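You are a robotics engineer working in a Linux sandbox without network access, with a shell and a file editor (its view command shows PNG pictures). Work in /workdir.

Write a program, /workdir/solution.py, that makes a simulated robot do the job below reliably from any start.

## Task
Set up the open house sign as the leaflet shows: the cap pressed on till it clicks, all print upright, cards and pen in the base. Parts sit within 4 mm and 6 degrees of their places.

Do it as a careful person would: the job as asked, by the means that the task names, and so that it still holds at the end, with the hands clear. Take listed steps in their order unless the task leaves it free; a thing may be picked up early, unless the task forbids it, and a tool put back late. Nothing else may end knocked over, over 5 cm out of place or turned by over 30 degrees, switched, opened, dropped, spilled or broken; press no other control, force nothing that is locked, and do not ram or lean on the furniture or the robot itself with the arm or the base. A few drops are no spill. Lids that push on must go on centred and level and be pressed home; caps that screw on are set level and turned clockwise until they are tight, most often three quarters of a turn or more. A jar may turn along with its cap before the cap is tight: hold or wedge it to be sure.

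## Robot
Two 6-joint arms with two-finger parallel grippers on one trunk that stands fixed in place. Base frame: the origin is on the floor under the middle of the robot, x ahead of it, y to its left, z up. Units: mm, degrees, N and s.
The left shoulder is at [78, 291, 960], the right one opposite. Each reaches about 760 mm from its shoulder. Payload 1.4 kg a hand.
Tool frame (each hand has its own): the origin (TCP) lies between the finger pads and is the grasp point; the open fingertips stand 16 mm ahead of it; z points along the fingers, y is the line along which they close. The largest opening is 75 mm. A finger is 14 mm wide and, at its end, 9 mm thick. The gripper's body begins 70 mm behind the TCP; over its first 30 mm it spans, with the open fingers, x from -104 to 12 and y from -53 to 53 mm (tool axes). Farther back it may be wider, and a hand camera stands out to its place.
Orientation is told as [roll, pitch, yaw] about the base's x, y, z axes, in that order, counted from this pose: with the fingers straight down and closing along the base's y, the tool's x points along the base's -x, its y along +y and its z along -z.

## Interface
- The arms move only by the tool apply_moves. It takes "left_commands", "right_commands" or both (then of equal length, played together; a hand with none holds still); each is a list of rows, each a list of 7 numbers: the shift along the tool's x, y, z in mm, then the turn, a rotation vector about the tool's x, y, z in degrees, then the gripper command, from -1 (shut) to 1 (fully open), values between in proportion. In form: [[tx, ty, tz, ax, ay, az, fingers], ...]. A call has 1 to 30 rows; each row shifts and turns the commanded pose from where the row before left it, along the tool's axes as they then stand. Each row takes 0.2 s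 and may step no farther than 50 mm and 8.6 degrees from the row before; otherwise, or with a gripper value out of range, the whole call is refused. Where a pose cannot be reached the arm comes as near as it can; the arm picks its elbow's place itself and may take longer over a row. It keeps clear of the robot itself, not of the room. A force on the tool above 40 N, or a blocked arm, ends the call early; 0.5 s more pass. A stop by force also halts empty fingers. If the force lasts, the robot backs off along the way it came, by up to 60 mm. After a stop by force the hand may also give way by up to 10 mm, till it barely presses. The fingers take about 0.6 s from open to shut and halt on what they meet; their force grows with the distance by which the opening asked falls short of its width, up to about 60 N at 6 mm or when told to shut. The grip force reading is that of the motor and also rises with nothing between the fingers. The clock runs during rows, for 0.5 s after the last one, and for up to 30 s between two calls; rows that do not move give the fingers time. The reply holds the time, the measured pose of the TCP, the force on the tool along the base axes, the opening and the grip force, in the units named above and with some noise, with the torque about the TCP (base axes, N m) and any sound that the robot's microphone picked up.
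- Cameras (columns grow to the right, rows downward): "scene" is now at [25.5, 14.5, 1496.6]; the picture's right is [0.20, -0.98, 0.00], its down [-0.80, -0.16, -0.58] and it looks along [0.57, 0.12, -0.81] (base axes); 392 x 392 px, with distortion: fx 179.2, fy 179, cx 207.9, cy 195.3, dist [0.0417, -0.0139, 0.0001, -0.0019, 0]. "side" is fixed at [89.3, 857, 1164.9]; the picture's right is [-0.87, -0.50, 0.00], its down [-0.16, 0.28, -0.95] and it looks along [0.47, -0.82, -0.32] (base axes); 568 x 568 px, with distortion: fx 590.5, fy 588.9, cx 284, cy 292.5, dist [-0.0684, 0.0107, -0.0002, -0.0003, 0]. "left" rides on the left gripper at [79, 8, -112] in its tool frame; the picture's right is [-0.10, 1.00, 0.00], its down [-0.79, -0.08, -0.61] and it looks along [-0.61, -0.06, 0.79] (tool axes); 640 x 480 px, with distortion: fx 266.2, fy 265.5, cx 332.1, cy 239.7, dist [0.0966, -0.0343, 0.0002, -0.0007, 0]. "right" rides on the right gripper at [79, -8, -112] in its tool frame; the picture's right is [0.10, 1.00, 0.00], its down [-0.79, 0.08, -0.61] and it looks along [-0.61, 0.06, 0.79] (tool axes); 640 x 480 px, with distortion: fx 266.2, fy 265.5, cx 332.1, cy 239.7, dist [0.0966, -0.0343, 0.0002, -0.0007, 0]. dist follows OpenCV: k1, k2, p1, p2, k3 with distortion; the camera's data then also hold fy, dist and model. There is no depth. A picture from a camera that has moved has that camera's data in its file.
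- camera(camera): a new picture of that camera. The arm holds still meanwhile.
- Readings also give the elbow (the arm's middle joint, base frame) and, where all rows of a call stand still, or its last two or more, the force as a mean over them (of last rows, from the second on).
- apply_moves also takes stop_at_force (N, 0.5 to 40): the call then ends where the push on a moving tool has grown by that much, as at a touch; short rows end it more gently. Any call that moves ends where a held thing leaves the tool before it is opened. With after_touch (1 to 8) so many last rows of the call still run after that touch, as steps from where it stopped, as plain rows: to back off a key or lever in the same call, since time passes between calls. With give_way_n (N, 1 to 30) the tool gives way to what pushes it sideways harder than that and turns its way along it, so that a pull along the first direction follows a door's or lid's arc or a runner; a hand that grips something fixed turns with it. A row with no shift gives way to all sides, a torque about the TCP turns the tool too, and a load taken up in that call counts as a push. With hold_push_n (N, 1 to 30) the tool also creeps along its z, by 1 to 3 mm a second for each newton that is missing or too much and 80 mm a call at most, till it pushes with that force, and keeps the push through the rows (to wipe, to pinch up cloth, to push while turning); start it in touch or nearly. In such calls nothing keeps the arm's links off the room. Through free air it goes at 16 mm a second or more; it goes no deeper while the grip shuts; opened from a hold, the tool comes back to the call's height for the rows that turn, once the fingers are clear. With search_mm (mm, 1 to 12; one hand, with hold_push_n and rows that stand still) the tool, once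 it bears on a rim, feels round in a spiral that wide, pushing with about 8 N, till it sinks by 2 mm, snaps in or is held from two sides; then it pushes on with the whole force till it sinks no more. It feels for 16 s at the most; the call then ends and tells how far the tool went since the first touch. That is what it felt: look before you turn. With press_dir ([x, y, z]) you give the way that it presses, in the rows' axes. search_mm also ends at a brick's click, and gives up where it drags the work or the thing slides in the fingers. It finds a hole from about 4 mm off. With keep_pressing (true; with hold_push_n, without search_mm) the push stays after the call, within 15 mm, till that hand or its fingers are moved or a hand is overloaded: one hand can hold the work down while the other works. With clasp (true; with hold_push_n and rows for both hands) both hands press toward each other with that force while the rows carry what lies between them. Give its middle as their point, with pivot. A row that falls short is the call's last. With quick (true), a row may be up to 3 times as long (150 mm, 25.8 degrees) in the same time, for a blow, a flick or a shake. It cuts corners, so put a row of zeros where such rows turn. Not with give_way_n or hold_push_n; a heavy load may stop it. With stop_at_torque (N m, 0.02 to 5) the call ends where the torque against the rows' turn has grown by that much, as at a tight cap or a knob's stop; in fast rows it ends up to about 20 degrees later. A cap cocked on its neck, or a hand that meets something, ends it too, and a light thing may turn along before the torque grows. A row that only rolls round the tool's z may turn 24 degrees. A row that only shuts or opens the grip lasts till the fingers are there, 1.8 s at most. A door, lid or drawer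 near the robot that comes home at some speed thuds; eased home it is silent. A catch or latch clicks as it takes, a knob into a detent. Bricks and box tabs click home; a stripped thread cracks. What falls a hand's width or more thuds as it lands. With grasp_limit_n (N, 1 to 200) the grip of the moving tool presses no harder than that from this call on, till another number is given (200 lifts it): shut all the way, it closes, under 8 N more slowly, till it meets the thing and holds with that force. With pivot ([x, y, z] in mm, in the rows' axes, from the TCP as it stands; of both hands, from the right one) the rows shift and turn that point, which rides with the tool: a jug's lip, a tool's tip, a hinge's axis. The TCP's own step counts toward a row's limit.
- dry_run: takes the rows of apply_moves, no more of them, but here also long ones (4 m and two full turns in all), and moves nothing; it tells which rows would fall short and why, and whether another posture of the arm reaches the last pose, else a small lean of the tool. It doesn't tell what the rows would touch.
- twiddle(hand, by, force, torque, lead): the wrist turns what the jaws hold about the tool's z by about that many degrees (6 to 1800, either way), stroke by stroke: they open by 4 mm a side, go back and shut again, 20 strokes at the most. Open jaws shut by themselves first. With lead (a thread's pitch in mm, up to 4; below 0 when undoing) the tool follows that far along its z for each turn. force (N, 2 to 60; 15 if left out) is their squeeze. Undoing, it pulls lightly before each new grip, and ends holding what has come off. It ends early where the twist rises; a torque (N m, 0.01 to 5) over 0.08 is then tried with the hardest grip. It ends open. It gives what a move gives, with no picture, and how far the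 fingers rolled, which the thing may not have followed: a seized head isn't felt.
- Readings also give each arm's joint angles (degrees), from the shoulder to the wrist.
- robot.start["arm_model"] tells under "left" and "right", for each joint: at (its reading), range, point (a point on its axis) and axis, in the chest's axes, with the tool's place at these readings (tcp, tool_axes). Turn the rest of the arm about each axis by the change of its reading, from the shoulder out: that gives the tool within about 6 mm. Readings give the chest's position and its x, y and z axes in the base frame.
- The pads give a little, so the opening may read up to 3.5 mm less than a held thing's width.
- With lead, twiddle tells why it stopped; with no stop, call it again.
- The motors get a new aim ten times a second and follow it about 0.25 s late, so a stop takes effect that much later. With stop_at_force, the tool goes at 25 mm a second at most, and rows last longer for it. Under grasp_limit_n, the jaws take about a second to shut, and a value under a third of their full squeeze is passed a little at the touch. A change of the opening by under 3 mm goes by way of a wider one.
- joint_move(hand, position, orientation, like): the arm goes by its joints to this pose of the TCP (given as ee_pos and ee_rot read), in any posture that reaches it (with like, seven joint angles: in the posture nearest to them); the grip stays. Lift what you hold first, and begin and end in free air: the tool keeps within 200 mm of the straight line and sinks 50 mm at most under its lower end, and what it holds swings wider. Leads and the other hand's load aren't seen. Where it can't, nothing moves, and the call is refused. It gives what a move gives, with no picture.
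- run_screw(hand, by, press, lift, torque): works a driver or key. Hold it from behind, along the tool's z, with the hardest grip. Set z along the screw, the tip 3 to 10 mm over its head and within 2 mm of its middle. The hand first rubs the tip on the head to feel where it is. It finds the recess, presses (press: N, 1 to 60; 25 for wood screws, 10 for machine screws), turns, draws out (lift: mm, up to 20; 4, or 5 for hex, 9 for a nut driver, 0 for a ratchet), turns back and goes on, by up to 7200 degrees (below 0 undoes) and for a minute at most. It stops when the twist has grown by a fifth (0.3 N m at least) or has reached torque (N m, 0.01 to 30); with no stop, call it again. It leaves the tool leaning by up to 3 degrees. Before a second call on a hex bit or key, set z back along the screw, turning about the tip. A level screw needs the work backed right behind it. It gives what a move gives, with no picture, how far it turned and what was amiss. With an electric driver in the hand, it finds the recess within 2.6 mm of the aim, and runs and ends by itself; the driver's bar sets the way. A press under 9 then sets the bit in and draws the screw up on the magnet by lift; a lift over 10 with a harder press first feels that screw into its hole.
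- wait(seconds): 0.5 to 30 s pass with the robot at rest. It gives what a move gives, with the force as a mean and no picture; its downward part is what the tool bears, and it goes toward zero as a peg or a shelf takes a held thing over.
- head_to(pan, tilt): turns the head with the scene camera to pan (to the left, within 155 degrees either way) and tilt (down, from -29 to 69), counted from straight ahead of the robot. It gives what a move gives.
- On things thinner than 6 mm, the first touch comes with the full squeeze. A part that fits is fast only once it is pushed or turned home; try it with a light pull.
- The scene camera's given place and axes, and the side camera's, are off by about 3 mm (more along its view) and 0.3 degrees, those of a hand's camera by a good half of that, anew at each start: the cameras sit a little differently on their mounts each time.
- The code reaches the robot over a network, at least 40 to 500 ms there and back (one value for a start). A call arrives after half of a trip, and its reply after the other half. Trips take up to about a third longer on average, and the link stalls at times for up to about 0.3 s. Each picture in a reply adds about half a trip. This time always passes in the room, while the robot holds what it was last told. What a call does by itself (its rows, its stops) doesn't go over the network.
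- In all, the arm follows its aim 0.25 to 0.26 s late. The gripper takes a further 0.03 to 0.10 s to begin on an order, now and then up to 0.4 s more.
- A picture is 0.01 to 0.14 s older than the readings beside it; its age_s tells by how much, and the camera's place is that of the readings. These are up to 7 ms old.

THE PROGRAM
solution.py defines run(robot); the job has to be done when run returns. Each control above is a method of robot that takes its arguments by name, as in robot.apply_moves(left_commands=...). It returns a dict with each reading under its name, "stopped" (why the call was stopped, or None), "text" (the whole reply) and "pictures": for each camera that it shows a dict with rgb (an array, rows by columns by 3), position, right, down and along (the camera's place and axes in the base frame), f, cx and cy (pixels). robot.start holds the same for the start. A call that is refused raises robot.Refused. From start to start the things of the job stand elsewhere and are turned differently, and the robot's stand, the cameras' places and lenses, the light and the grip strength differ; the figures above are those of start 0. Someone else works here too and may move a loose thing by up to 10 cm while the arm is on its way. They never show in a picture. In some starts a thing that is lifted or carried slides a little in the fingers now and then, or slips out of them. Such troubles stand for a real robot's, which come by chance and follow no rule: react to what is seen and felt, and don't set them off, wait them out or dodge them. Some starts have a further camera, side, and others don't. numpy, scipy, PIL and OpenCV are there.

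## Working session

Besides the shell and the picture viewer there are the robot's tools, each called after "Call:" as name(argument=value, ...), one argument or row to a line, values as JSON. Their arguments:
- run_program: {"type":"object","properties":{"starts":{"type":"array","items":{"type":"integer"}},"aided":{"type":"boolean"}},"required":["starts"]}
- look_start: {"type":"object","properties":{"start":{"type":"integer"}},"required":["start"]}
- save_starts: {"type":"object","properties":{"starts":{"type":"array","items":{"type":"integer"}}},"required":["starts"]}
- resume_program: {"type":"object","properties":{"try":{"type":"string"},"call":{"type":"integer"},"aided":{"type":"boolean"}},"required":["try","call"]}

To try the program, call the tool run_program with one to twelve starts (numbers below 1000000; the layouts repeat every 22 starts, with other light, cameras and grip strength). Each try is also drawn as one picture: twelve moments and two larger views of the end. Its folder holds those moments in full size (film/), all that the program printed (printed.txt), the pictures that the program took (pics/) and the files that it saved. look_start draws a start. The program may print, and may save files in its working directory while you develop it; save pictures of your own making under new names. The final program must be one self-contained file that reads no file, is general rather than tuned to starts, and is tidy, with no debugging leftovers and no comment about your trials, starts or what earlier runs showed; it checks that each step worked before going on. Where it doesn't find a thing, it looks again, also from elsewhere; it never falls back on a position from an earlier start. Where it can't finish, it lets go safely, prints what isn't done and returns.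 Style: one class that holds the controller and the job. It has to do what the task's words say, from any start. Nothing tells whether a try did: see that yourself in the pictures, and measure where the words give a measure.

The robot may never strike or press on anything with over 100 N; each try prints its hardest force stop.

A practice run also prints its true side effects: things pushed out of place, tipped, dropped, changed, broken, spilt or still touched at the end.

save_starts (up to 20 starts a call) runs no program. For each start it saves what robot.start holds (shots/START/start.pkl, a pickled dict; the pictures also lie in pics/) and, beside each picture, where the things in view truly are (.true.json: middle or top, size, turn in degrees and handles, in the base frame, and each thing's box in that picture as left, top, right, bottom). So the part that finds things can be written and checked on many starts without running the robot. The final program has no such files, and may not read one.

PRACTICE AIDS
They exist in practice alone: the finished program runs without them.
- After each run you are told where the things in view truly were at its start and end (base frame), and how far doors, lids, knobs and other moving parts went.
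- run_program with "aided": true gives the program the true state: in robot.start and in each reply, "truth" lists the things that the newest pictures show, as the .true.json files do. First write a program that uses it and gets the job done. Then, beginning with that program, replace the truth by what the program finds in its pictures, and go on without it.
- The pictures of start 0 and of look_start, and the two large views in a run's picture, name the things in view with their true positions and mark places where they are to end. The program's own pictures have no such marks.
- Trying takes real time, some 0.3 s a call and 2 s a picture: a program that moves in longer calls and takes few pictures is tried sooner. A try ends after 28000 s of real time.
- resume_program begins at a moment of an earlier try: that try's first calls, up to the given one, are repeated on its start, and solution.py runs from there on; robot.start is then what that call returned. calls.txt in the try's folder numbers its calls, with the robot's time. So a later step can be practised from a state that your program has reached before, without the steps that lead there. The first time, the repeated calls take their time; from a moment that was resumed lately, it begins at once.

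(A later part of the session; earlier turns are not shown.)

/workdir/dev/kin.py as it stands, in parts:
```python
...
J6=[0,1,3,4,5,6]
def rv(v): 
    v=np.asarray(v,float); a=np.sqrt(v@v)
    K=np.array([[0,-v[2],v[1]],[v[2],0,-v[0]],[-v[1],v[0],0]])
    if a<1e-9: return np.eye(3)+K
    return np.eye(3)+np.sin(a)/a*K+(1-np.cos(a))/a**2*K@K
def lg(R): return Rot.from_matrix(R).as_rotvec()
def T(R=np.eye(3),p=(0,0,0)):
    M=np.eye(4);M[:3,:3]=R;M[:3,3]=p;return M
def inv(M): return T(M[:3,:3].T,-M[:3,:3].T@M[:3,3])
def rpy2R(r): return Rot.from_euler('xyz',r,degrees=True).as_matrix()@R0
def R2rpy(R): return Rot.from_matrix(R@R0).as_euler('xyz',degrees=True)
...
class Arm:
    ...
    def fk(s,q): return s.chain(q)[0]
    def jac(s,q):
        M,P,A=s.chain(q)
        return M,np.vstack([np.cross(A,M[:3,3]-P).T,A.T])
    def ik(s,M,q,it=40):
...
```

View /workdir/view/a.png

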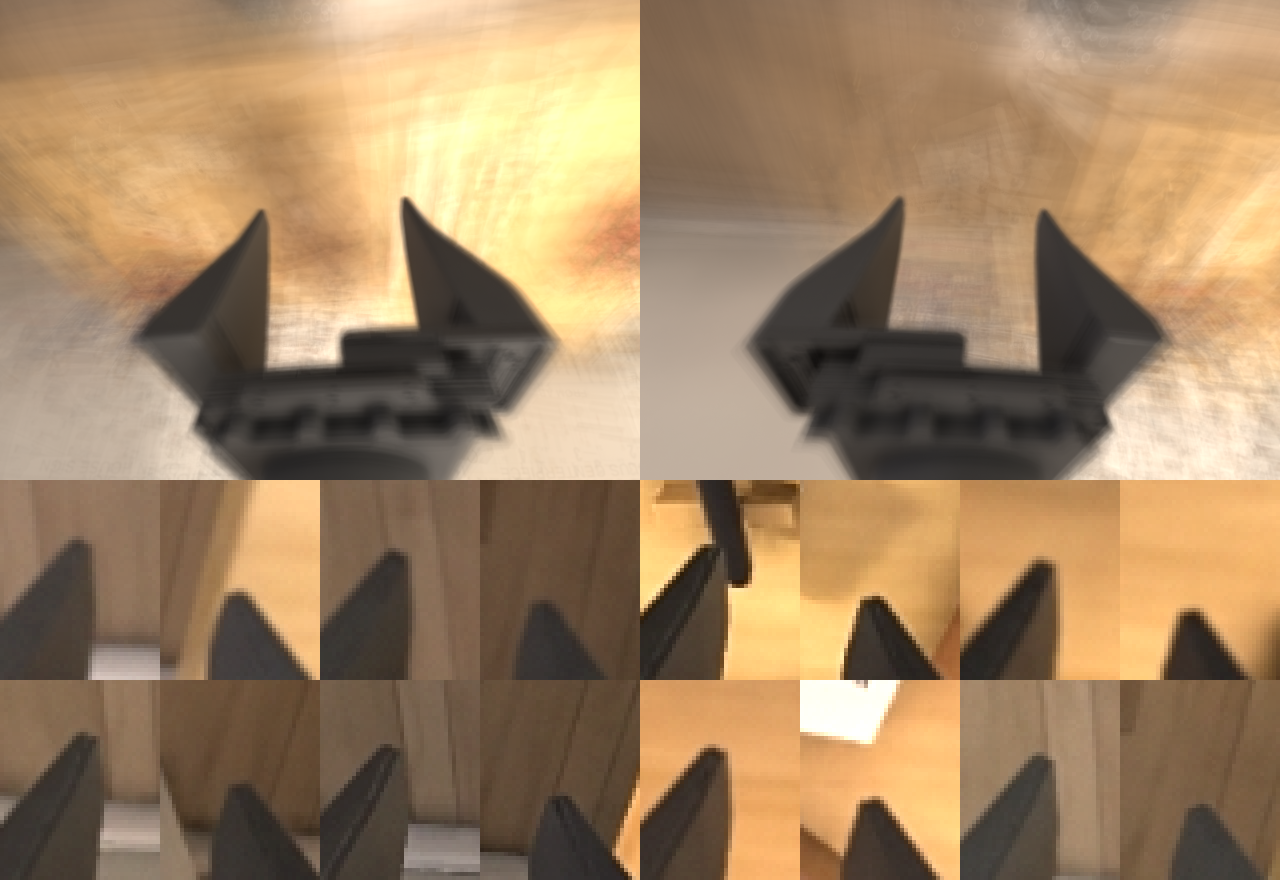

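```bash
cd /workdir; cat > solution.py <<'E'
import sys; sys.path.insert(0,'/workdir/dev')
from kin import *
import pickle
H=('left','right')
def rows(C,Ms,g=1):
    out=[]
    for M in Ms:
        D=inv(C)@M; out.append([*map(float,D[:3,3]),*map(float,np.degrees(lg(D[:3,:3]))),g]); C=M
    return out
def run(robot):
    S=robot.start; A={h:Arm(S,h) for h in H}; rng=np.random.default_rng(0); L=[]
    qc={}
    for h,y in zip(H,(300,-300)):
        M=T(rpy2R([0,-20,0]),[400,y,980]); qc[h]=A[h].ik(M,A[h].q0)[0]
        r=robot.joint_move(hand=h,position=[400,y,980],orientation=[0,-20,0])
    for k in range(60):
        tg={}
        for h,y in zip(H,(350,-350)):
            while True:
                if k%4==0:
                    M=T(rpy2R([rng.uniform(-25,25),rng.uniform(-60,0),rng.uniform(-40,40)]),[rng.uniform(330,500),y+rng.uniform(-150,150),rng.uniform(900,1050)])
                    q,e=A[h].ik(M,qc[h])
                    if e>0.1: continue
                else:
                    q=qc[h]+rng.normal(0,(1,3,0.5)[k%4-1],6)
                if (q>A[h].lim[:,0]+6).all() and (q<A[h].lim[:,1]-6).all(): break
            tg[h]=q
        n=int(max(np.abs(tg[h]-qc[h]).max() for h in H)/4)+1
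        kw={h+'_commands':rows(A[h].fk(qc[h]),[A[h].fk(qc[h]+(tg[h]-qc[h])*(i+1)/n) for i in range(n)]) for h in H}
        try: r=robot.apply_moves(**kw)
        except robot.Refused as e:
            print(e); continue
        r2=robot.wait(seconds=1.0); r3=robot.wait(seconds=3.0)
        qc=tg
        for x in (r,r2,r3): x.pop('truth',None)
        L.append((dict(tg),r,r2,r3))
        if r['stopped']: print(k,r['stopped'])
    pickle.dump((S,L),open('log.pkl','wb'))
E
```

```text
(no output)
```

Call:
run_program(
  starts=[18,9],
  aided=true,
)

```text
start 18: the program ran to its end; ended at 415 s after 182 calls; force stops 0; side effects: none; picture: runs/006_start18/film.png
truly, at the start (base frame, mm): sign base middle [556.0, 99.0, 759.0], turned 141.0 degrees; sign post middle [571.0, 276.0, 753.0], turned -84.0 degrees; sign arm middle [491.0, 367.0, 763.0], turned 6.0 degrees; sign panel middle [696.0, -213.0, 815.0], turned -108.0 degrees; open house strip middle [643.0, -196.0, 767.0], turned -108.0 degrees; business card pack middle [483.0, -90.0, 748.0], turned -65.0 degrees; pen middle [484.0, -266.0, 756.0], turned -116.0 degrees; post cap middle [475.0, 474.0, 758.0], turned 134.0 degrees; pen rest middle [484.0, -266.0, 747.0], turned -116.0 degrees
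truly, at the end (base frame, mm): sign base middle [556.0, 99.0, 759.0], turned 141.0 degrees; sign post middle [571.0, 276.0, 753.0], turned -84.0 degrees; sign arm middle [491.0, 367.0, 763.0], turned 6.0 degrees; sign panel middle [696.0, -213.0, 815.0], turned -108.0 degrees; open house strip middle [643.0, -196.0, 767.0], turned -108.0 degrees; business card pack middle [483.0, -90.0, 748.0], turned -65.0 degrees; pen middle [484.0, -266.0, 756.0], turned -116.0 degrees; post cap middle [475.0, 474.0, 758.0], turned 134.0 degrees; pen rest middle [484.0, -266.0, 747.0], turned -116.0 degrees; silk gladiolus middle [574.0, 575.0, 776.0], turned -90.0 degrees; slotted holder middle [670.0, -204.0, 749.0], turned -108.0 degrees; silk gladiolus middle [574.0, 650.0, 776.0], turned -90.0 degrees; stem rest middle [566.0, 650.0, 759.0], turned -90.0 degrees

start 9: the program ran to its end; ended at 455 s after 182 calls; force stops 0; side effects: none; picture: runs/006_start9/film.png
truly, at the start (base frame, mm): sign base middle [506.0, 53.0, 759.0], turned 111.0 degrees; sign post middle [598.0, 226.0, 753.0], turned -91.0 degrees; sign arm middle [545.0, 308.0, 763.0], turned 11.0 degrees; sign panel middle [662.0, -213.0, 815.0], turned -90.0 degrees; open house strip middle [606.0, -212.0, 767.0], turned -90.0 degrees; business card pack middle [466.0, -186.0, 748.0], turned -108.0 degrees; pen middle [502.0, -300.0, 756.0], turned -77.0 degrees; post cap middle [444.0, 430.0, 758.0], turned 164.0 degrees; pen rest middle [502.0, -300.0, 747.0], turned -77.0 degrees; slotted holder middle [634.0, -212.0, 749.0], turned -90.0 degrees
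truly, at the end (base frame, mm): sign base middle [506.0, 53.0, 759.0], turned 111.0 degrees; sign post middle [598.0, 226.0, 753.0], turned -91.0 degrees; sign arm middle [545.0, 308.0, 763.0], turned 11.0 degrees; sign panel middle [662.0, -213.0, 815.0], turned -90.0 degrees; open house strip middle [606.0, -212.0, 767.0], turned -90.0 degrees; business card pack middle [466.0, -186.0, 748.0], turned -108.0 degrees; pen middle [502.0, -300.0, 756.0], turned -77.0 degrees; post cap middle [444.0, 430.0, 758.0], turned 164.0 degrees; pen rest middle [502.0, -300.0, 747.0], turned -77.0 degrees; silk gladiolus middle [574.0, 525.0, 776.0], turned -90.0 degrees; slotted holder middle [634.0, -212.0, 749.0], turned -90.0 degrees; silk gladiolus middle [574.0, 600.0, 776.0], turned -90.0 degrees; stem rest middle [566.0, 600.0, 759.0], turned -90.0 degrees; silk gladiolus middle [574.0, 675.0, 776.0], turned -90.0 degrees
```

```bash
cd /workdir; cat > tools/t3.py <<'E'
import sys;sys.path.insert(0,'dev')
from kin import *
import pickle
np.set_printoptions(precision=2,suppress=True,linewidth=200)
for run in ('006_start18','006_start9'):
  S,L=pickle.load(open(f'runs/{run}/log.pkl','rb'))
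  for h in ('left','right'):
    A=Arm(S,h); prev=None; E=[];TA=[];MV=[]
    for k,(tg,r,r2,r3) in enumerate(L):
        q=[np.array(x[h+'_joint angles'])[J6] for x in (r,r2,r3)]
        M,J=A.jac(q[2]); w=np.r_[np.array(r3[h+'_mean force'])/1000,r3[h+'_torque']]
        tau=J.T@w
        if prev is not None:
            E.append(tg[h]-q[2]);TA.append(tau);MV.append(q[2]-prev)
            if h=='left' and run.endswith('18') and k<14: print(k,'dcmd',tg[h]-pc,'mv',q[2]-prev,'e',tg[h]-q[2],'creep',q[1]-q[0],q[2]-q[1])
        prev=q[2];pc=tg[h]
    E=np.array(E);TA=np.array(TA);MV=np.array(MV)
    print(run,h)
    for j in range(6):
        p=MV[:,j]>0.5;n=MV[:,j]<-0.5
        print('  j',j,'e+ %.2f sd %.2f  e- %.2f sd %.2f'%(E[p,j].mean(),E[p,j].std(),E[n,j].mean(),E[n,j].std()),'tau/e',np.polyfit(np.radians(E[:,j]),TA[:,j],1), 'res',np.std(TA[:,j]-np.polyval(np.polyfit(E[:,j],TA[:,j],1),E[:,j])).round(3))
E
python3 tools/t3.py
```

```text
1 dcmd [-2.33 -0.22 -1.25 -0.73 -0.54 -0.32] mv [-2.7 -0.1 -0.1  0.2 -0.9 -1.2] e [-0.16 -0.98 -0.54  0.36 -1.06 -0.18] creep [ 0.   0.   0.   0.  -0.1 -0.1] [ 0.  -0.1  0.   0.   0.   0. ]
2 dcmd [ 2.71  0.28 -2.23 -2.77 -1.37  0.66] mv [ 2.1 -0.1 -1.4 -1.6 -1.2  0.1] e [ 0.45 -0.6  -1.37 -0.81 -1.23  0.38] creep [ 0.  -0.1  0.  -0.5  0.   0. ] [ 0.1  0.  -0.1  0.  -0.1  0. ]
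3 dcmd [-0.33 -0.06  0.39  0.75 -0.63  0.76] mv [-0.1  0.   0.   0.  -0.5  0.5] e [ 0.22 -0.66 -0.98 -0.06 -1.36  0.64] creep [ 0.   0.   0.  -0.1 -0.1  0.1] [0. 0. 0. 0. 0. 0.]
4 dcmd [ 5.81 30.09 -5.69 -4.2  20.72 53.66] mv [ 5.6 28.3 -5.5 -3.  18.3 53.3] e [ 0.44  1.13 -1.17 -1.26  1.06  1.  ] creep [ 0.   0.1  0.  -0.1  0.3  0.6] [ 0.   0.  -0.1  0.   0.   0. ]
5 dcmd [-0.44 -1.17  1.74 -0.5   0.33 -0.26] mv [-0.1 -0.1  0.  -0.2  0.2  0. ] e [ 0.1   0.06  0.57 -1.55  1.19  0.74] creep [ 0.   0.   0.  -0.1  0.   0. ] [0. 0. 0. 0. 0. 0.]
6 dcmd [ 3.01 -1.85  5.47 -3.96 -1.98  2.81] mv [ 2.7 -0.4  5.5 -4.2 -0.2  2.7] e [ 0.41 -1.4   0.54 -1.32 -0.6   0.84] creep [ 0.  -0.2  0.  -0.4  0.   0.3] [0.  0.  0.1 0.  0.  0. ]
7 dcmd [-0.64  0.32  0.29  0.65 -0.38  0.84] mv [-0.1  0.   0.1  0.   0.   0.8] e [-0.13 -1.08  0.73 -0.67 -0.98  0.89] creep [0.1 0.  0.  0.  0.  0.2] [0.  0.  0.1 0.  0.  0. ]
8 dcmd [ 19.81 -10.62 -19.58  18.18  40.32  -5.66] mv [ 19.3 -10.2 -17.9  16.5  38.1  -3.7] e [ 0.38 -1.51 -0.95  1.01  1.24 -1.07] creep [ 0.   0.  -0.1  0.3  0.5  0. ] [ 0.1  0.  -0.1  0.   0.   0. ]
9 dcmd [-2.25  0.39 -0.58  0.11 -0.08  0.2 ] mv [-1.3 -0.1 -0.3  0.   0.1 -0.1] e [-0.57 -1.02 -1.23  1.12  1.06 -0.77] creep [ 0.   0.  -0.2  0.   0.   0. ] [-0.1 -0.1 -0.1  0.   0.   0. ]
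10 dcmd [ 2.36  2.53  0.23 -4.28 -0.41 -2.31] mv [ 1.5  0.9 -0.5 -1.3  0.  -2. ] e [ 0.29  0.61 -0.5  -1.86  0.66 -1.08] creep [ 0.   0.1 -0.1 -0.1  0.  -0.2] [ 0.1  0.1 -0.1 -0.1  0.   0. ]
11 dcmd [ 0.18  0.66 -0.01  0.52  0.7   0.58] mv [ 0.1  0.   0.  -0.3  0.2  0. ] e [ 0.37  1.27 -0.51 -1.04  1.16 -0.5 ] creep [0.  0.  0.  0.  0.1 0. ] [ 0.1  0.   0.  -0.1  0.   0. ]
12 dcmd [ 27.6  -20.51  48.57 -29.44  18.5   57.41] mv [ 27.5 -18.   47.4 -29.5  18.4  56.1] e [ 0.47 -1.24  0.66 -0.98  1.26  0.81] creep [ 0.2  0.   0.1 -0.6  0.5  1. ] [0. 0. 0. 0. 0. 0.]
13 dcmd [ 0.3  -0.11 -1.19 -2.4   0.51 -0.3 ] mv [ 0.5 -0.3 -0.1 -2.   0.6  0. ] e [ 0.27 -1.04 -0.43 -1.38  1.17  0.51] creep [ 0.   0.   0.  -0.2  0.1  0. ] [ 0.1 -0.1 -0.1  0.   0.   0. ]
006_start18 left
  j 0 e+ 0.27 sd 0.15  e- -0.53 sd 0.17 tau/e [-38.77  -0.07] res 0.285
  j 1 e+ 1.19 sd 0.32  e- -1.12 sd 0.28 tau/e [11.8   0.14] res 0.609
  j 2 e+ 0.63 sd 0.31  e- -1.38 sd 0.33 tau/e [-84.8   -0.28] res 0.679
  j 3 e+ 1.27 sd 0.27  e- -1.34 sd 0.31 tau/e [15.04  0.24] res 0.981
  j 4 e+ 1.15 sd 0.11  e- -1.18 sd 0.17 tau/e [-1.64 -0.01] res 0.167
  j 5 e+ 0.79 sd 0.09  e- -0.91 sd 0.29 tau/e [-7.23  0.02] res 0.082
006_start18 right
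  j 0 e+ 0.40 sd 0.15  e- -0.40 sd 0.13 tau/e [-35.01  -0.03] res 0.218
  j 1 e+ 1.15 sd 0.26  e- -1.21 sd 0.36 tau/e [2.54 0.2 ] res 0.593
  j 2 e+ 0.85 sd 0.28  e- -0.91 sd 0.29 tau/e [-92.36   0.02] res 0.516
  j 3 e+ 0.95 sd 0.29  e- -1.28 sd 0.22 tau/e [24.92  0.15] res 0.774
  j 4 e+ 1.06 sd 0.13  e- -1.27 sd 0.17 tau/e [-2.98  0.03] res 0.127
  j 5 e+ 0.86 sd 0.13  e- -0.91 sd 0.13 tau/e [-5.34 -0.03] res 0.067
006_start9 left
  j 0 e+ 0.16 sd 0.12  e- -0.36 sd 0.12 tau/e [-29.    -0.06] res 0.264
  j 1 e+ 1.07 sd 0.25  e- -1.09 sd 0.25 tau/e [8.3 0.1] res 0.535
  j 2 e+ 0.58 sd 0.36  e- -1.09 sd 0.30 tau/e [-88.4   -0.26] res 0.606
  j 3 e+ 1.33 sd 0.21  e- -1.25 sd 0.35 tau/e [11.61  0.15] res 0.864
  j 4 e+ 0.96 sd 0.11  e- -0.92 sd 0.20 tau/e [-1.67  0.  ] res 0.135
  j 5 e+ 0.76 sd 0.17  e- -1.03 sd 0.13 tau/e [-7.03  0.01] res 0.085
006_start9 right
  j 0 e+ 0.30 sd 0.09  e- -0.26 sd 0.15 tau/e [-28.37  -0.03] res 0.245
  j 1 e+ 0.92 sd 0.61  e- -1.11 sd 0.34 tau/e [4.35 0.24] res 0.609
  j 2 e+ 0.75 sd 0.32  e- -1.01 sd 0.26 tau/e [-86.27  -0.06] res 0.628
  j 3 e+ 1.34 sd 0.18  e- -1.62 sd 0.28 tau/e [16.64  0.14] res 0.816
  j 4 e+ 0.87 sd 0.10  e- -0.94 sd 0.14 tau/e [-3.54  0.03] res 0.101
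  j 5 e+ 0.85 sd 0.09  e- -0.91 sd 0.15 tau/e [-4.88 -0.04] res 0.077
```

```bash
cd /workdir; cat > dev/ctl0.py <<'E'
import sys; sys.path.insert(0,'/workdir/dev')
from kin import *
import pickle,time
np.set_printoptions(precision=2,suppress=True,linewidth=200)
H=('left','right')
BAND=np.array([.33,1.1,.9,1.3,1.05,.88])
def unit(v): v=np.asarray(v,float); return v/np.linalg.norm(v)
def frame(z,xhint):
    z=unit(z); x=unit(np.asarray(xhint,float)-z*(z@xhint)); return np.array([x,np.cross(z,x),z]).T
def dirn(az,el):
    az,el=np.radians([az,el]); return np.array([np.cos(az)*np.cos(el),np.sin(az)*np.cos(el),-np.sin(el)])
class Ctl:
    def __init__(s,robot):
        s.r=robot; s.S=robot.start; s.A={h:Arm(s.S,h) for h in H}; s.g={h:1. for h in H}; s.shots=[]; s.q={}; s.qc={}
        s.take(s.S)
    def take(s,r):
        s.last=r
        for h in H: s.q[h]=np.array(r[h+'_joint angles'])[J6]
        if r.get('stopped'): print('STOP',r['stopped'])
        return r
    def sync(s,h):
        M=s.A[h].fk(s.q[h]); s.take(s.r.joint_move(hand=h,position=list(map(float,M[:3,3])),orientation=list(map(float,R2rpy(M[:3,:3]))),like=[float(x) for x in np.insert(s.q[h],2,0)]))
        s.qc[h]=s.A[h].ik(M,s.q[h])[0]
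    def play(s,h,qs,**kw):
        C=s.A[h].fk(s.qc[h]); rows=[]
        for q in qs:
            M=s.A[h].fk(q); D=inv(C)@M; C=M
            rows.append([*map(float,D[:3,3]),*map(float,np.degrees(lg(D[:3,:3]))),s.g[h]])
        for i in range(0,len(rows),30): r=s.take(s.r.apply_moves(**{h+'_commands':rows[i:i+30]},**kw))
        s.qc[h]=np.array(qs[-1]); return r
    def goq(s,h,q):
        d=q-s.q[h]; c=q+BAND*np.clip(d/0.3,-1,1); c=np.clip(c,s.A[h].lim[:,0]+.5,s.A[h].lim[:,1]-.5); a=s.qc[h]
        n=1
        while True:
            Ms=[s.A[h].fk(a+(c-a)*i/n) for i in range(n+1)]
            if all(np.linalg.norm(x[:3,3]-y[:3,3])<45 and np.degrees(np.linalg.norm(lg(x[:3,:3].T@y[:3,:3])))<8.2 for x,y in zip(Ms,Ms[1:])): break
            n+=1
        return s.play(h,[a+(c-a)*(i+1)/n for i in range(n)]+[c])
    def go(s,h,M):
        q,e=s.A[h].ik(M,s.q[h])
        if e>1: return None
        return s.goq(h,q)
    def shot(s,cam,tag=None):
        p=s.r.camera(camera=cam)['pictures'][cam]
        s.shots.append(dict(cam=cam,tag=tag,pic=p,read={k:v for k,v in s.last.items() if k not in('truth','pictures','text')},qc=dict(s.qc)))
        return p
    def save(s): pickle.dump((s.S,s.shots),open('log.pkl','wb'))
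def view(h,P,az,el,dist):
    R=frame(dirn(az,el+13.5),dirn(az,el+103.5)); cam=np.asarray(P,float)-dirn(az,el)*dist
    return T(R,cam-R@np.array([79,8 if h=='left' else -8,-112]))
HP=np.array([[x,y,z] for x in(-104,-45,12) for y in(-75,0,75) for z in(-70,-100)]+[[0,y,z] for y in(-47,47) for z in(16,-20)]+[[95,y,z] for y in(-25,25) for z in(-95,-135)]+[[-44,0,-180],[-44,0,-240]],float)
def clear(M,truth,m=25):
    P=HP@M[:3,:3].T+M[:3,3]
    if P[:,2].min()<790+m: return False
    for t in truth:
        if t['foot_top_z'][1]<800: continue
        R=rv([0,0,np.radians(t['yaw'])]); d=np.abs((P-t['centre'])@R)-np.array(t['size'])/2
        if (d.max(1)<m+15).any(): return False
    return True
E
cat > solution.py <<'E'
import sys; sys.path.insert(0,'/workdir/dev')
from ctl0 import *
def run(robot):
    c=Ctl(robot); tr=robot.start['truth']; Tn={t['name']:t for t in tr}
    tr=tr+[dict(centre=[780,0,873],size=[900,193,265],yaw=90,foot_top_z=[740,1005])]
    for h in H: c.sync(h)
    home={'left':T(rpy2R([0,-10,0]),[300,480,980]),'right':T(rpy2R([0,-10,0]),[300,-480,980])}
    def tour(h,L):
        for name,off,views in L:
            P=np.array(Tn[name]['centre'])+off
            a0=np.degrees(np.arctan2(P[1]-(300 if h=='left' else -300),P[0]-60))
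            for az,el,d in views:
                M=view(h,P,a0+az,el,d); q,e=c.A[h].ik(M,c.q[h])
                if e>1 or not all(clear(c.A[h].fk(c.q[h]+(q-c.q[h])*u),tr,12) for u in np.linspace(.1,1,10)): print('skip',name,az,el,e); continue
                c.goq(h,q); print(name,az,el,c.q[h]-q); c.shot(h,name)
        c.go(h,home[h])
    V=[(0,76,330),(-50,70,200),(0,76,200),(50,70,200),(35,45,190),(0,40,190),(-35,45,190)]
    c.go('right',home['right'])
    tour('left',[('sign base',[0,0,19],V+[(0,45,330)]),('sign post',[0,0,0],[(0,76,300),(-40,60,230),(40,60,230)]),('post cap',[0,0,0],V[2:]),('sign arm',[0,50,10],V+[(90,76,220),(-90,76,220)])])
    tour('right',[('business card pack',[0,0,0],V[:5]),('pen',[0,0,0],V+[(90,76,220),(-90,76,220)]),('sign panel',[0,0,0],[(0,76,300),(0,45,250),(-30,35,250),(30,35,250),(0,25,250)]),('sign base',[0,0,19],[(0,76,280),(0,45,280),(20,35,280)])])
    c.shot('scene'); c.shot('side')
    c.save()
E
```

```text
(no output)
```

Call:
run_program(
  starts=[10],
  aided=true,
)

```text
start 10: the program ran to its end; ended at 113 s after 85 calls; force stops 0; side effects: none; picture: runs/007_start10/film.png
truly, at the start (base frame, mm): sign base middle [513.0, 95.0, 759.0], turned -93.0 degrees; sign post middle [514.0, 323.0, 753.0], turned -77.0 degrees; sign arm middle [313.0, 281.0, 763.0], turned -87.0 degrees; sign panel middle [581.0, -220.0, 815.0], turned -105.0 degrees; open house strip middle [526.0, -206.0, 767.0], turned -105.0 degrees; business card pack middle [337.0, -18.0, 748.0], turned -65.0 degrees; pen middle [351.0, -165.0, 756.0], turned -121.0 degrees; post cap middle [421.0, 484.0, 758.0], turned 105.0 degrees; pen rest middle [351.0, -165.0, 747.0], turned -121.0 degrees; slotted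 holder middle [553.0, -213.0, 749.0], turned -105.0 degrees
truly, at the end (base frame, mm): sign base middle [513.0, 95.0, 759.0], turned -93.0 degrees; sign post middle [514.0, 323.0, 753.0], turned -77.0 degrees; sign arm middle [313.0, 281.0, 763.0], turned -87.0 degrees; sign panel middle [581.0, -220.0, 815.0], turned -105.0 degrees; open house strip middle [526.0, -206.0, 767.0], turned -105.0 degrees; business card pack middle [337.0, -18.0, 748.0], turned -65.0 degrees; pen middle [351.0, -165.0, 756.0], turned -121.0 degrees; post cap middle [421.0, 484.0, 758.0], turned 105.0 degrees; silk gladiolus middle [474.0, 575.0, 776.0], turned -90.0 degrees; silk gladiolus middle [474.0, 650.0, 776.0], turned -90.0 degrees; stem rest middle [466.0, 650.0, 759.0], turned -90.0 degrees; silk gladiolus middle [474.0, 725.0, 776.0], turned -90.0 degrees; pen rest middle [351.0, -165.0, 747.0], turned -121.0 degrees; slotted holder middle [553.0, -213.0, 749.0], turned -105.0 degrees
skip sign base 0 76 84.75749668812155
skip sign base -50 70 22.111036175594098
skip sign base 0 76 36.94523225381456
skip sign base 50 70 23.047376608729117
sign base 35 45 [-0.05 -0.12  0.46  0.21 -0.13  0.12]
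sign base 0 40 [ 0.05  0.7   0.43 -0.13  0.35  0.42]
sign base -35 45 [ 0.07 -0.61  0.56 -0.3   0.35  0.37]
sign base 0 45 [ 0.   -0.13 -0.07 -0.01 -0.4  -0.25]
skip sign post 0 76 67.16360028552484
sign post -40 60 [-0.45 -0.4   0.74 -0.2   0.27  0.06]
sign post 40 60 [-0.11 -0.43  0.26  0.33 -0.21 -0.31]
post cap 0 76 [-0.75 -0.34  0.45 -0.11  0.19  0.34]
post cap 50 70 [-0.04  0.71  0.17 -0.05  0.13 -0.06]
post cap 35 45 [-0.06  0.44  0.05  0.44 -0.36 -0.1 ]
post cap 0 40 [-0.2   0.51 -0.26  0.54 -0.13 -0.03]
post cap -35 45 [-0.08 -0.24  0.44 -0.43  0.03  0.32]
sign arm 0 76 [-0.06 -0.08 -0.04  0.03 -0.31 -0.54]
sign arm -50 70 [-0.29  0.21  0.01  0.35 -0.2   0.04]
sign arm 0 76 [-0.11  0.07 -0.01  0.34  0.09 -0.29]
sign arm 50 70 [-0.19  0.08  0.14 -0.02 -0.   -0.48]
sign arm 35 45 [-0.14 -0.09 -0.21  0.71 -0.33 -0.26]
sign arm 0 40 [ 0.18 -0.3  -0.19  0.47  0.25  0.21]
sign arm -35 45 [-0.04  0.48 -0.05  0.19  0.16  0.18]
sign arm 90 76 [ 0.04  0.24 -0.03  0.23  0.11 -0.25]
sign arm -90 76 [ 0.    0.09 -0.11  0.15 -0.12  0.32]
business card pack 0 76 [ 0.54 -0.34  0.68  0.26 -0.41 -0.04]
business card pack -50 70 [ 0.24 -0.3   0.43 -0.48 -0.26 -0.56]
business card pack 0 76 [-0.09 -0.61  0.64  0.07  0.29  0.63]
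business card pack 50 70 [-0.08  0.97 -0.27 -0.04  0.24  0.55]
business card pack 35 45 [ 0.13  0.41 -0.02  0.34  0.38 -0.26]
pen 0 76 [ 0.05  0.72  0.78 -0.09 -0.31 -0.36]
pen -50 70 [ 0.33  0.03  0.26 -0.28  0.01 -0.3 ]
pen 0 76 [-0.05 -0.06  0.34  0.34  0.09  0.24]
pen 50 70 [-0.16  0.42  0.15 -0.41  0.04  0.64]
pen 35 45 [ 0.17 -0.06  0.11  0.28  0.3  -0.38]
pen 0 40 [-0.48 -0.05  0.19 -0.35 -0.73 -0.52]
pen -35 45 [-0.22 -0.06  0.74 -0.38 -0.33 -0.52]
pen 90 76 [-0.17 -0.26  0.88 -0.3   0.29  0.62]
pen -90 76 [ 0.22 -0.15  0.59  0.17 -0.09 -0.69]
skip sign panel 0 76 79.81364836149665
sign panel 0 45 [ 0.2  -0.21  0.34 -0.02 -0.26  0.59]
sign panel -30 35 [-0.05  0.46  0.28 -0.27 -0.6  -0.55]
skip sign panel 30 35 6.2163229071602886e-06
sign panel 0 25 [ 0.1   0.15  0.29 -0.25  0.53  0.45]
skip sign base 0 76 123.24444737081116
sign base 0 45 [ 0.36 -0.11 -0.24  0.15 -0.2  -0.31]
sign base 20 35 [-0.01  0.77 -0.6   0.44  0.67  0.5 ]
```

```bash
cd /workdir; cat runs/007_start10/printed.txt
```

```text
skip sign base 0 76 84.75749668812155
skip sign base -50 70 22.111036175594098
skip sign base 0 76 36.94523225381456
skip sign base 50 70 23.047376608729117
sign base 35 45 [-0.05 -0.12  0.46  0.21 -0.13  0.12]
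sign base 0 40 [ 0.05  0.7   0.43 -0.13  0.35  0.42]
sign base -35 45 [ 0.07 -0.61  0.56 -0.3   0.35  0.37]
sign base 0 45 [ 0.   -0.13 -0.07 -0.01 -0.4  -0.25]
skip sign post 0 76 67.16360028552484
sign post -40 60 [-0.45 -0.4   0.74 -0.2   0.27  0.06]
sign post 40 60 [-0.11 -0.43  0.26  0.33 -0.21 -0.31]
post cap 0 76 [-0.75 -0.34  0.45 -0.11  0.19  0.34]
post cap 50 70 [-0.04  0.71  0.17 -0.05  0.13 -0.06]
post cap 35 45 [-0.06  0.44  0.05  0.44 -0.36 -0.1 ]
post cap 0 40 [-0.2   0.51 -0.26  0.54 -0.13 -0.03]
post cap -35 45 [-0.08 -0.24  0.44 -0.43  0.03  0.32]
sign arm 0 76 [-0.06 -0.08 -0.04  0.03 -0.31 -0.54]
sign arm -50 70 [-0.29  0.21  0.01  0.35 -0.2   0.04]
sign arm 0 76 [-0.11  0.07 -0.01  0.34  0.09 -0.29]
sign arm 50 70 [-0.19  0.08  0.14 -0.02 -0.   -0.48]
sign arm 35 45 [-0.14 -0.09 -0.21  0.71 -0.33 -0.26]
sign arm 0 40 [ 0.18 -0.3  -0.19  0.47  0.25  0.21]
sign arm -35 45 [-0.04  0.48 -0.05  0.19  0.16  0.18]
sign arm 90 76 [ 0.04  0.24 -0.03  0.23  0.11 -0.25]
sign arm -90 76 [ 0.    0.09 -0.11  0.15 -0.12  0.32]
business card pack 0 76 [ 0.54 -0.34  0.68  0.26 -0.41 -0.04]
business card pack -50 70 [ 0.24 -0.3   0.43 -0.48 -0.26 -0.56]
business card pack 0 76 [-0.09 -0.61  0.64  0.07  0.29  0.63]
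business card pack 50 70 [-0.08  0.97 -0.27 -0.04  0.24  0.55]
business card pack 35 45 [ 0.13  0.41 -0.02  0.34  0.38 -0.26]
pen 0 76 [ 0.05  0.72  0.78 -0.09 -0.31 -0.36]
pen -50 70 [ 0.33  0.03  0.26 -0.28  0.01 -0.3 ]
pen 0 76 [-0.05 -0.06  0.34  0.34  0.09  0.24]
pen 50 70 [-0.16  0.42  0.15 -0.41  0.04  0.64]
pen 35 45 [ 0.17 -0.06  0.11  0.28  0.3  -0.38]
pen 0 40 [-0.48 -0.05  0.19 -0.35 -0.73 -0.52]
pen -35 45 [-0.22 -0.06  0.74 -0.38 -0.33 -0.52]
pen 90 76 [-0.17 -0.26  0.88 -0.3   0.29  0.62]
pen -90 76 [ 0.22 -0.15  0.59  0.17 -0.09 -0.69]
skip sign panel 0 76 79.81364836149665
sign panel 0 45 [ 0.2  -0.21  0.34 -0.02 -0.26  0.59]
sign panel -30 35 [-0.05  0.46  0.28 -0.27 -0.6  -0.55]
skip sign panel 30 35 6.2163229071602886e-06
sign panel 0 25 [ 0.1   0.15  0.29 -0.25  0.53  0.45]
skip sign base 0 76 123.24444737081116
sign base 0 45 [ 0.36 -0.11 -0.24  0.15 -0.2  -0.31]
sign base 20 35 [-0.01  0.77 -0.6   0.44  0.67  0.5 ]
```

```bash
cd /workdir; cat > tools/mont.py <<'E'
import pickle,sys,cv2,numpy as np
# mont.py run crop(x0,y0,x1,y1) scale cols idx...
run=sys.argv[1]; x0,y0,x1,y1=map(int,sys.argv[2].split(',')); sc=float(sys.argv[3]); cols=int(sys.argv[4]); idx=list(map(int,sys.argv[5:]))
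S,sh=pickle.load(open(f'runs/{run}/log.pkl','rb'))[:2]
t=[]
for i in idx:
    im=sh[i]['pic']['rgb']; 
    if im.shape[:2]!=(480,640): im=cv2.resize(im,(640,480))
    im=im[y0:y1,x0:x1][::-1,::-1,::-1]
    im=cv2.resize(im,None,fx=sc,fy=sc,interpolation=cv2.INTER_CUBIC); cv2.putText(im,str(i),(4,18),0,.6,(0,255,255),2); t.append(im)
while len(t)%cols: t.append(t[0]*0)
cv2.imwrite('view/a.png',np.vstack([np.hstack(t[i:i+cols]) for i in range(0,len(t),cols)]))
E
python3 -c "
import pickle
S,sh=pickle.load(open('runs/007_start10/log.pkl','rb'))
print([(i,s['tag']) for i,s in enumerate(sh)])"; python3 tools/mont.py 007_start10 100,0,580,260 1.6 2 12 13 15 16 17 18
```

```text
[(0, 'sign base'), (1, 'sign base'), (2, 'sign base'), (3, 'sign base'), (4, 'sign post'), (5, 'sign post'), (6, 'post cap'), (7, 'post cap'), (8, 'post cap'), (9, 'post cap'), (10, 'post cap'), (11, 'sign arm'), (12, 'sign arm'), (13, 'sign arm'), (14, 'sign arm'), (15, 'sign arm'), (16, 'sign arm'), (17, 'sign arm'), (18, 'sign arm'), (19, 'sign arm'), (20, 'business card pack'), (21, 'business card pack'), (22, 'business card pack'), (23, 'business card pack'), (24, 'business card pack'), (25, 'pen'), (26, 'pen'), (27, 'pen'), (28, 'pen'), (29, 'pen'), (30, 'pen'), (31, 'pen'), (32, 'pen'), (33, 'pen'), (34, 'sign panel'), (35, 'sign panel'), (36, 'sign panel'), (37, 'sign base'), (38, 'sign base'), (39, None), (40, None)]
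```

View /workdir/view/a.png

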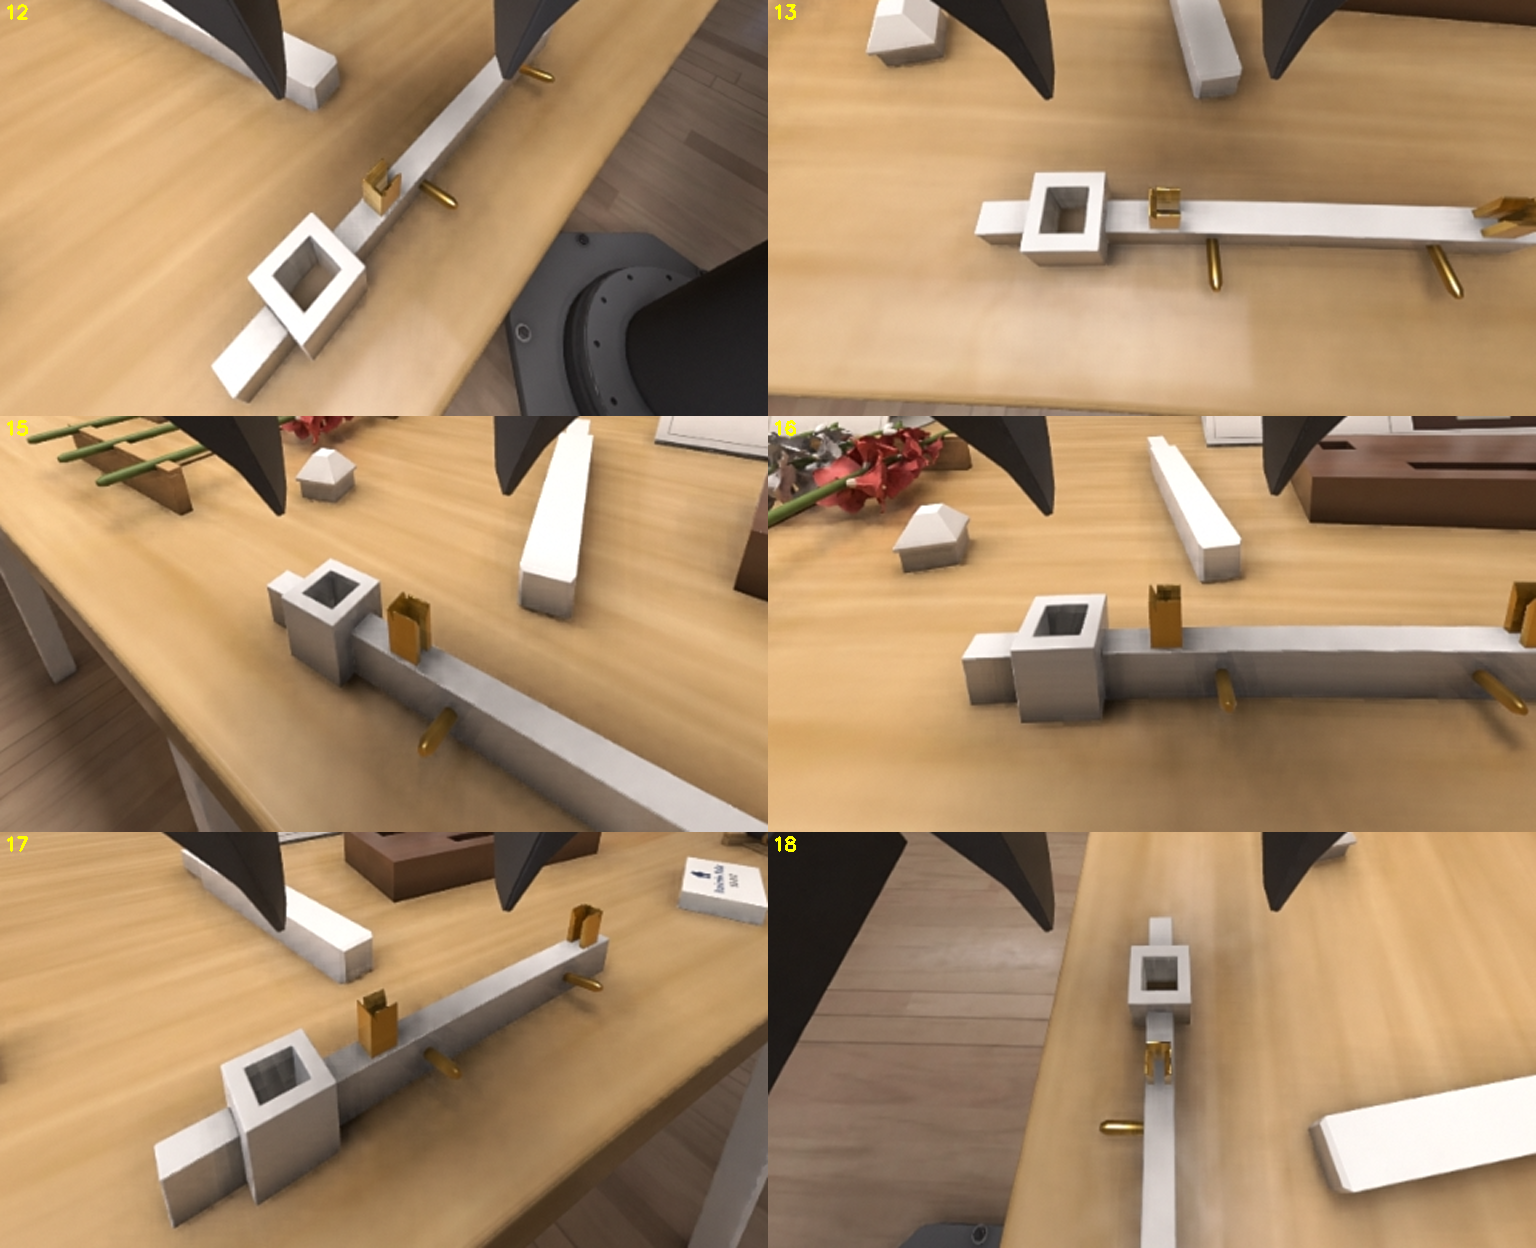

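```bash
cd /workdir; python3 tools/mont.py 007_start10 100,0,580,260 1.35 3 1 4 8 22 27 29 34 35 36
```

```text
(no output)
```

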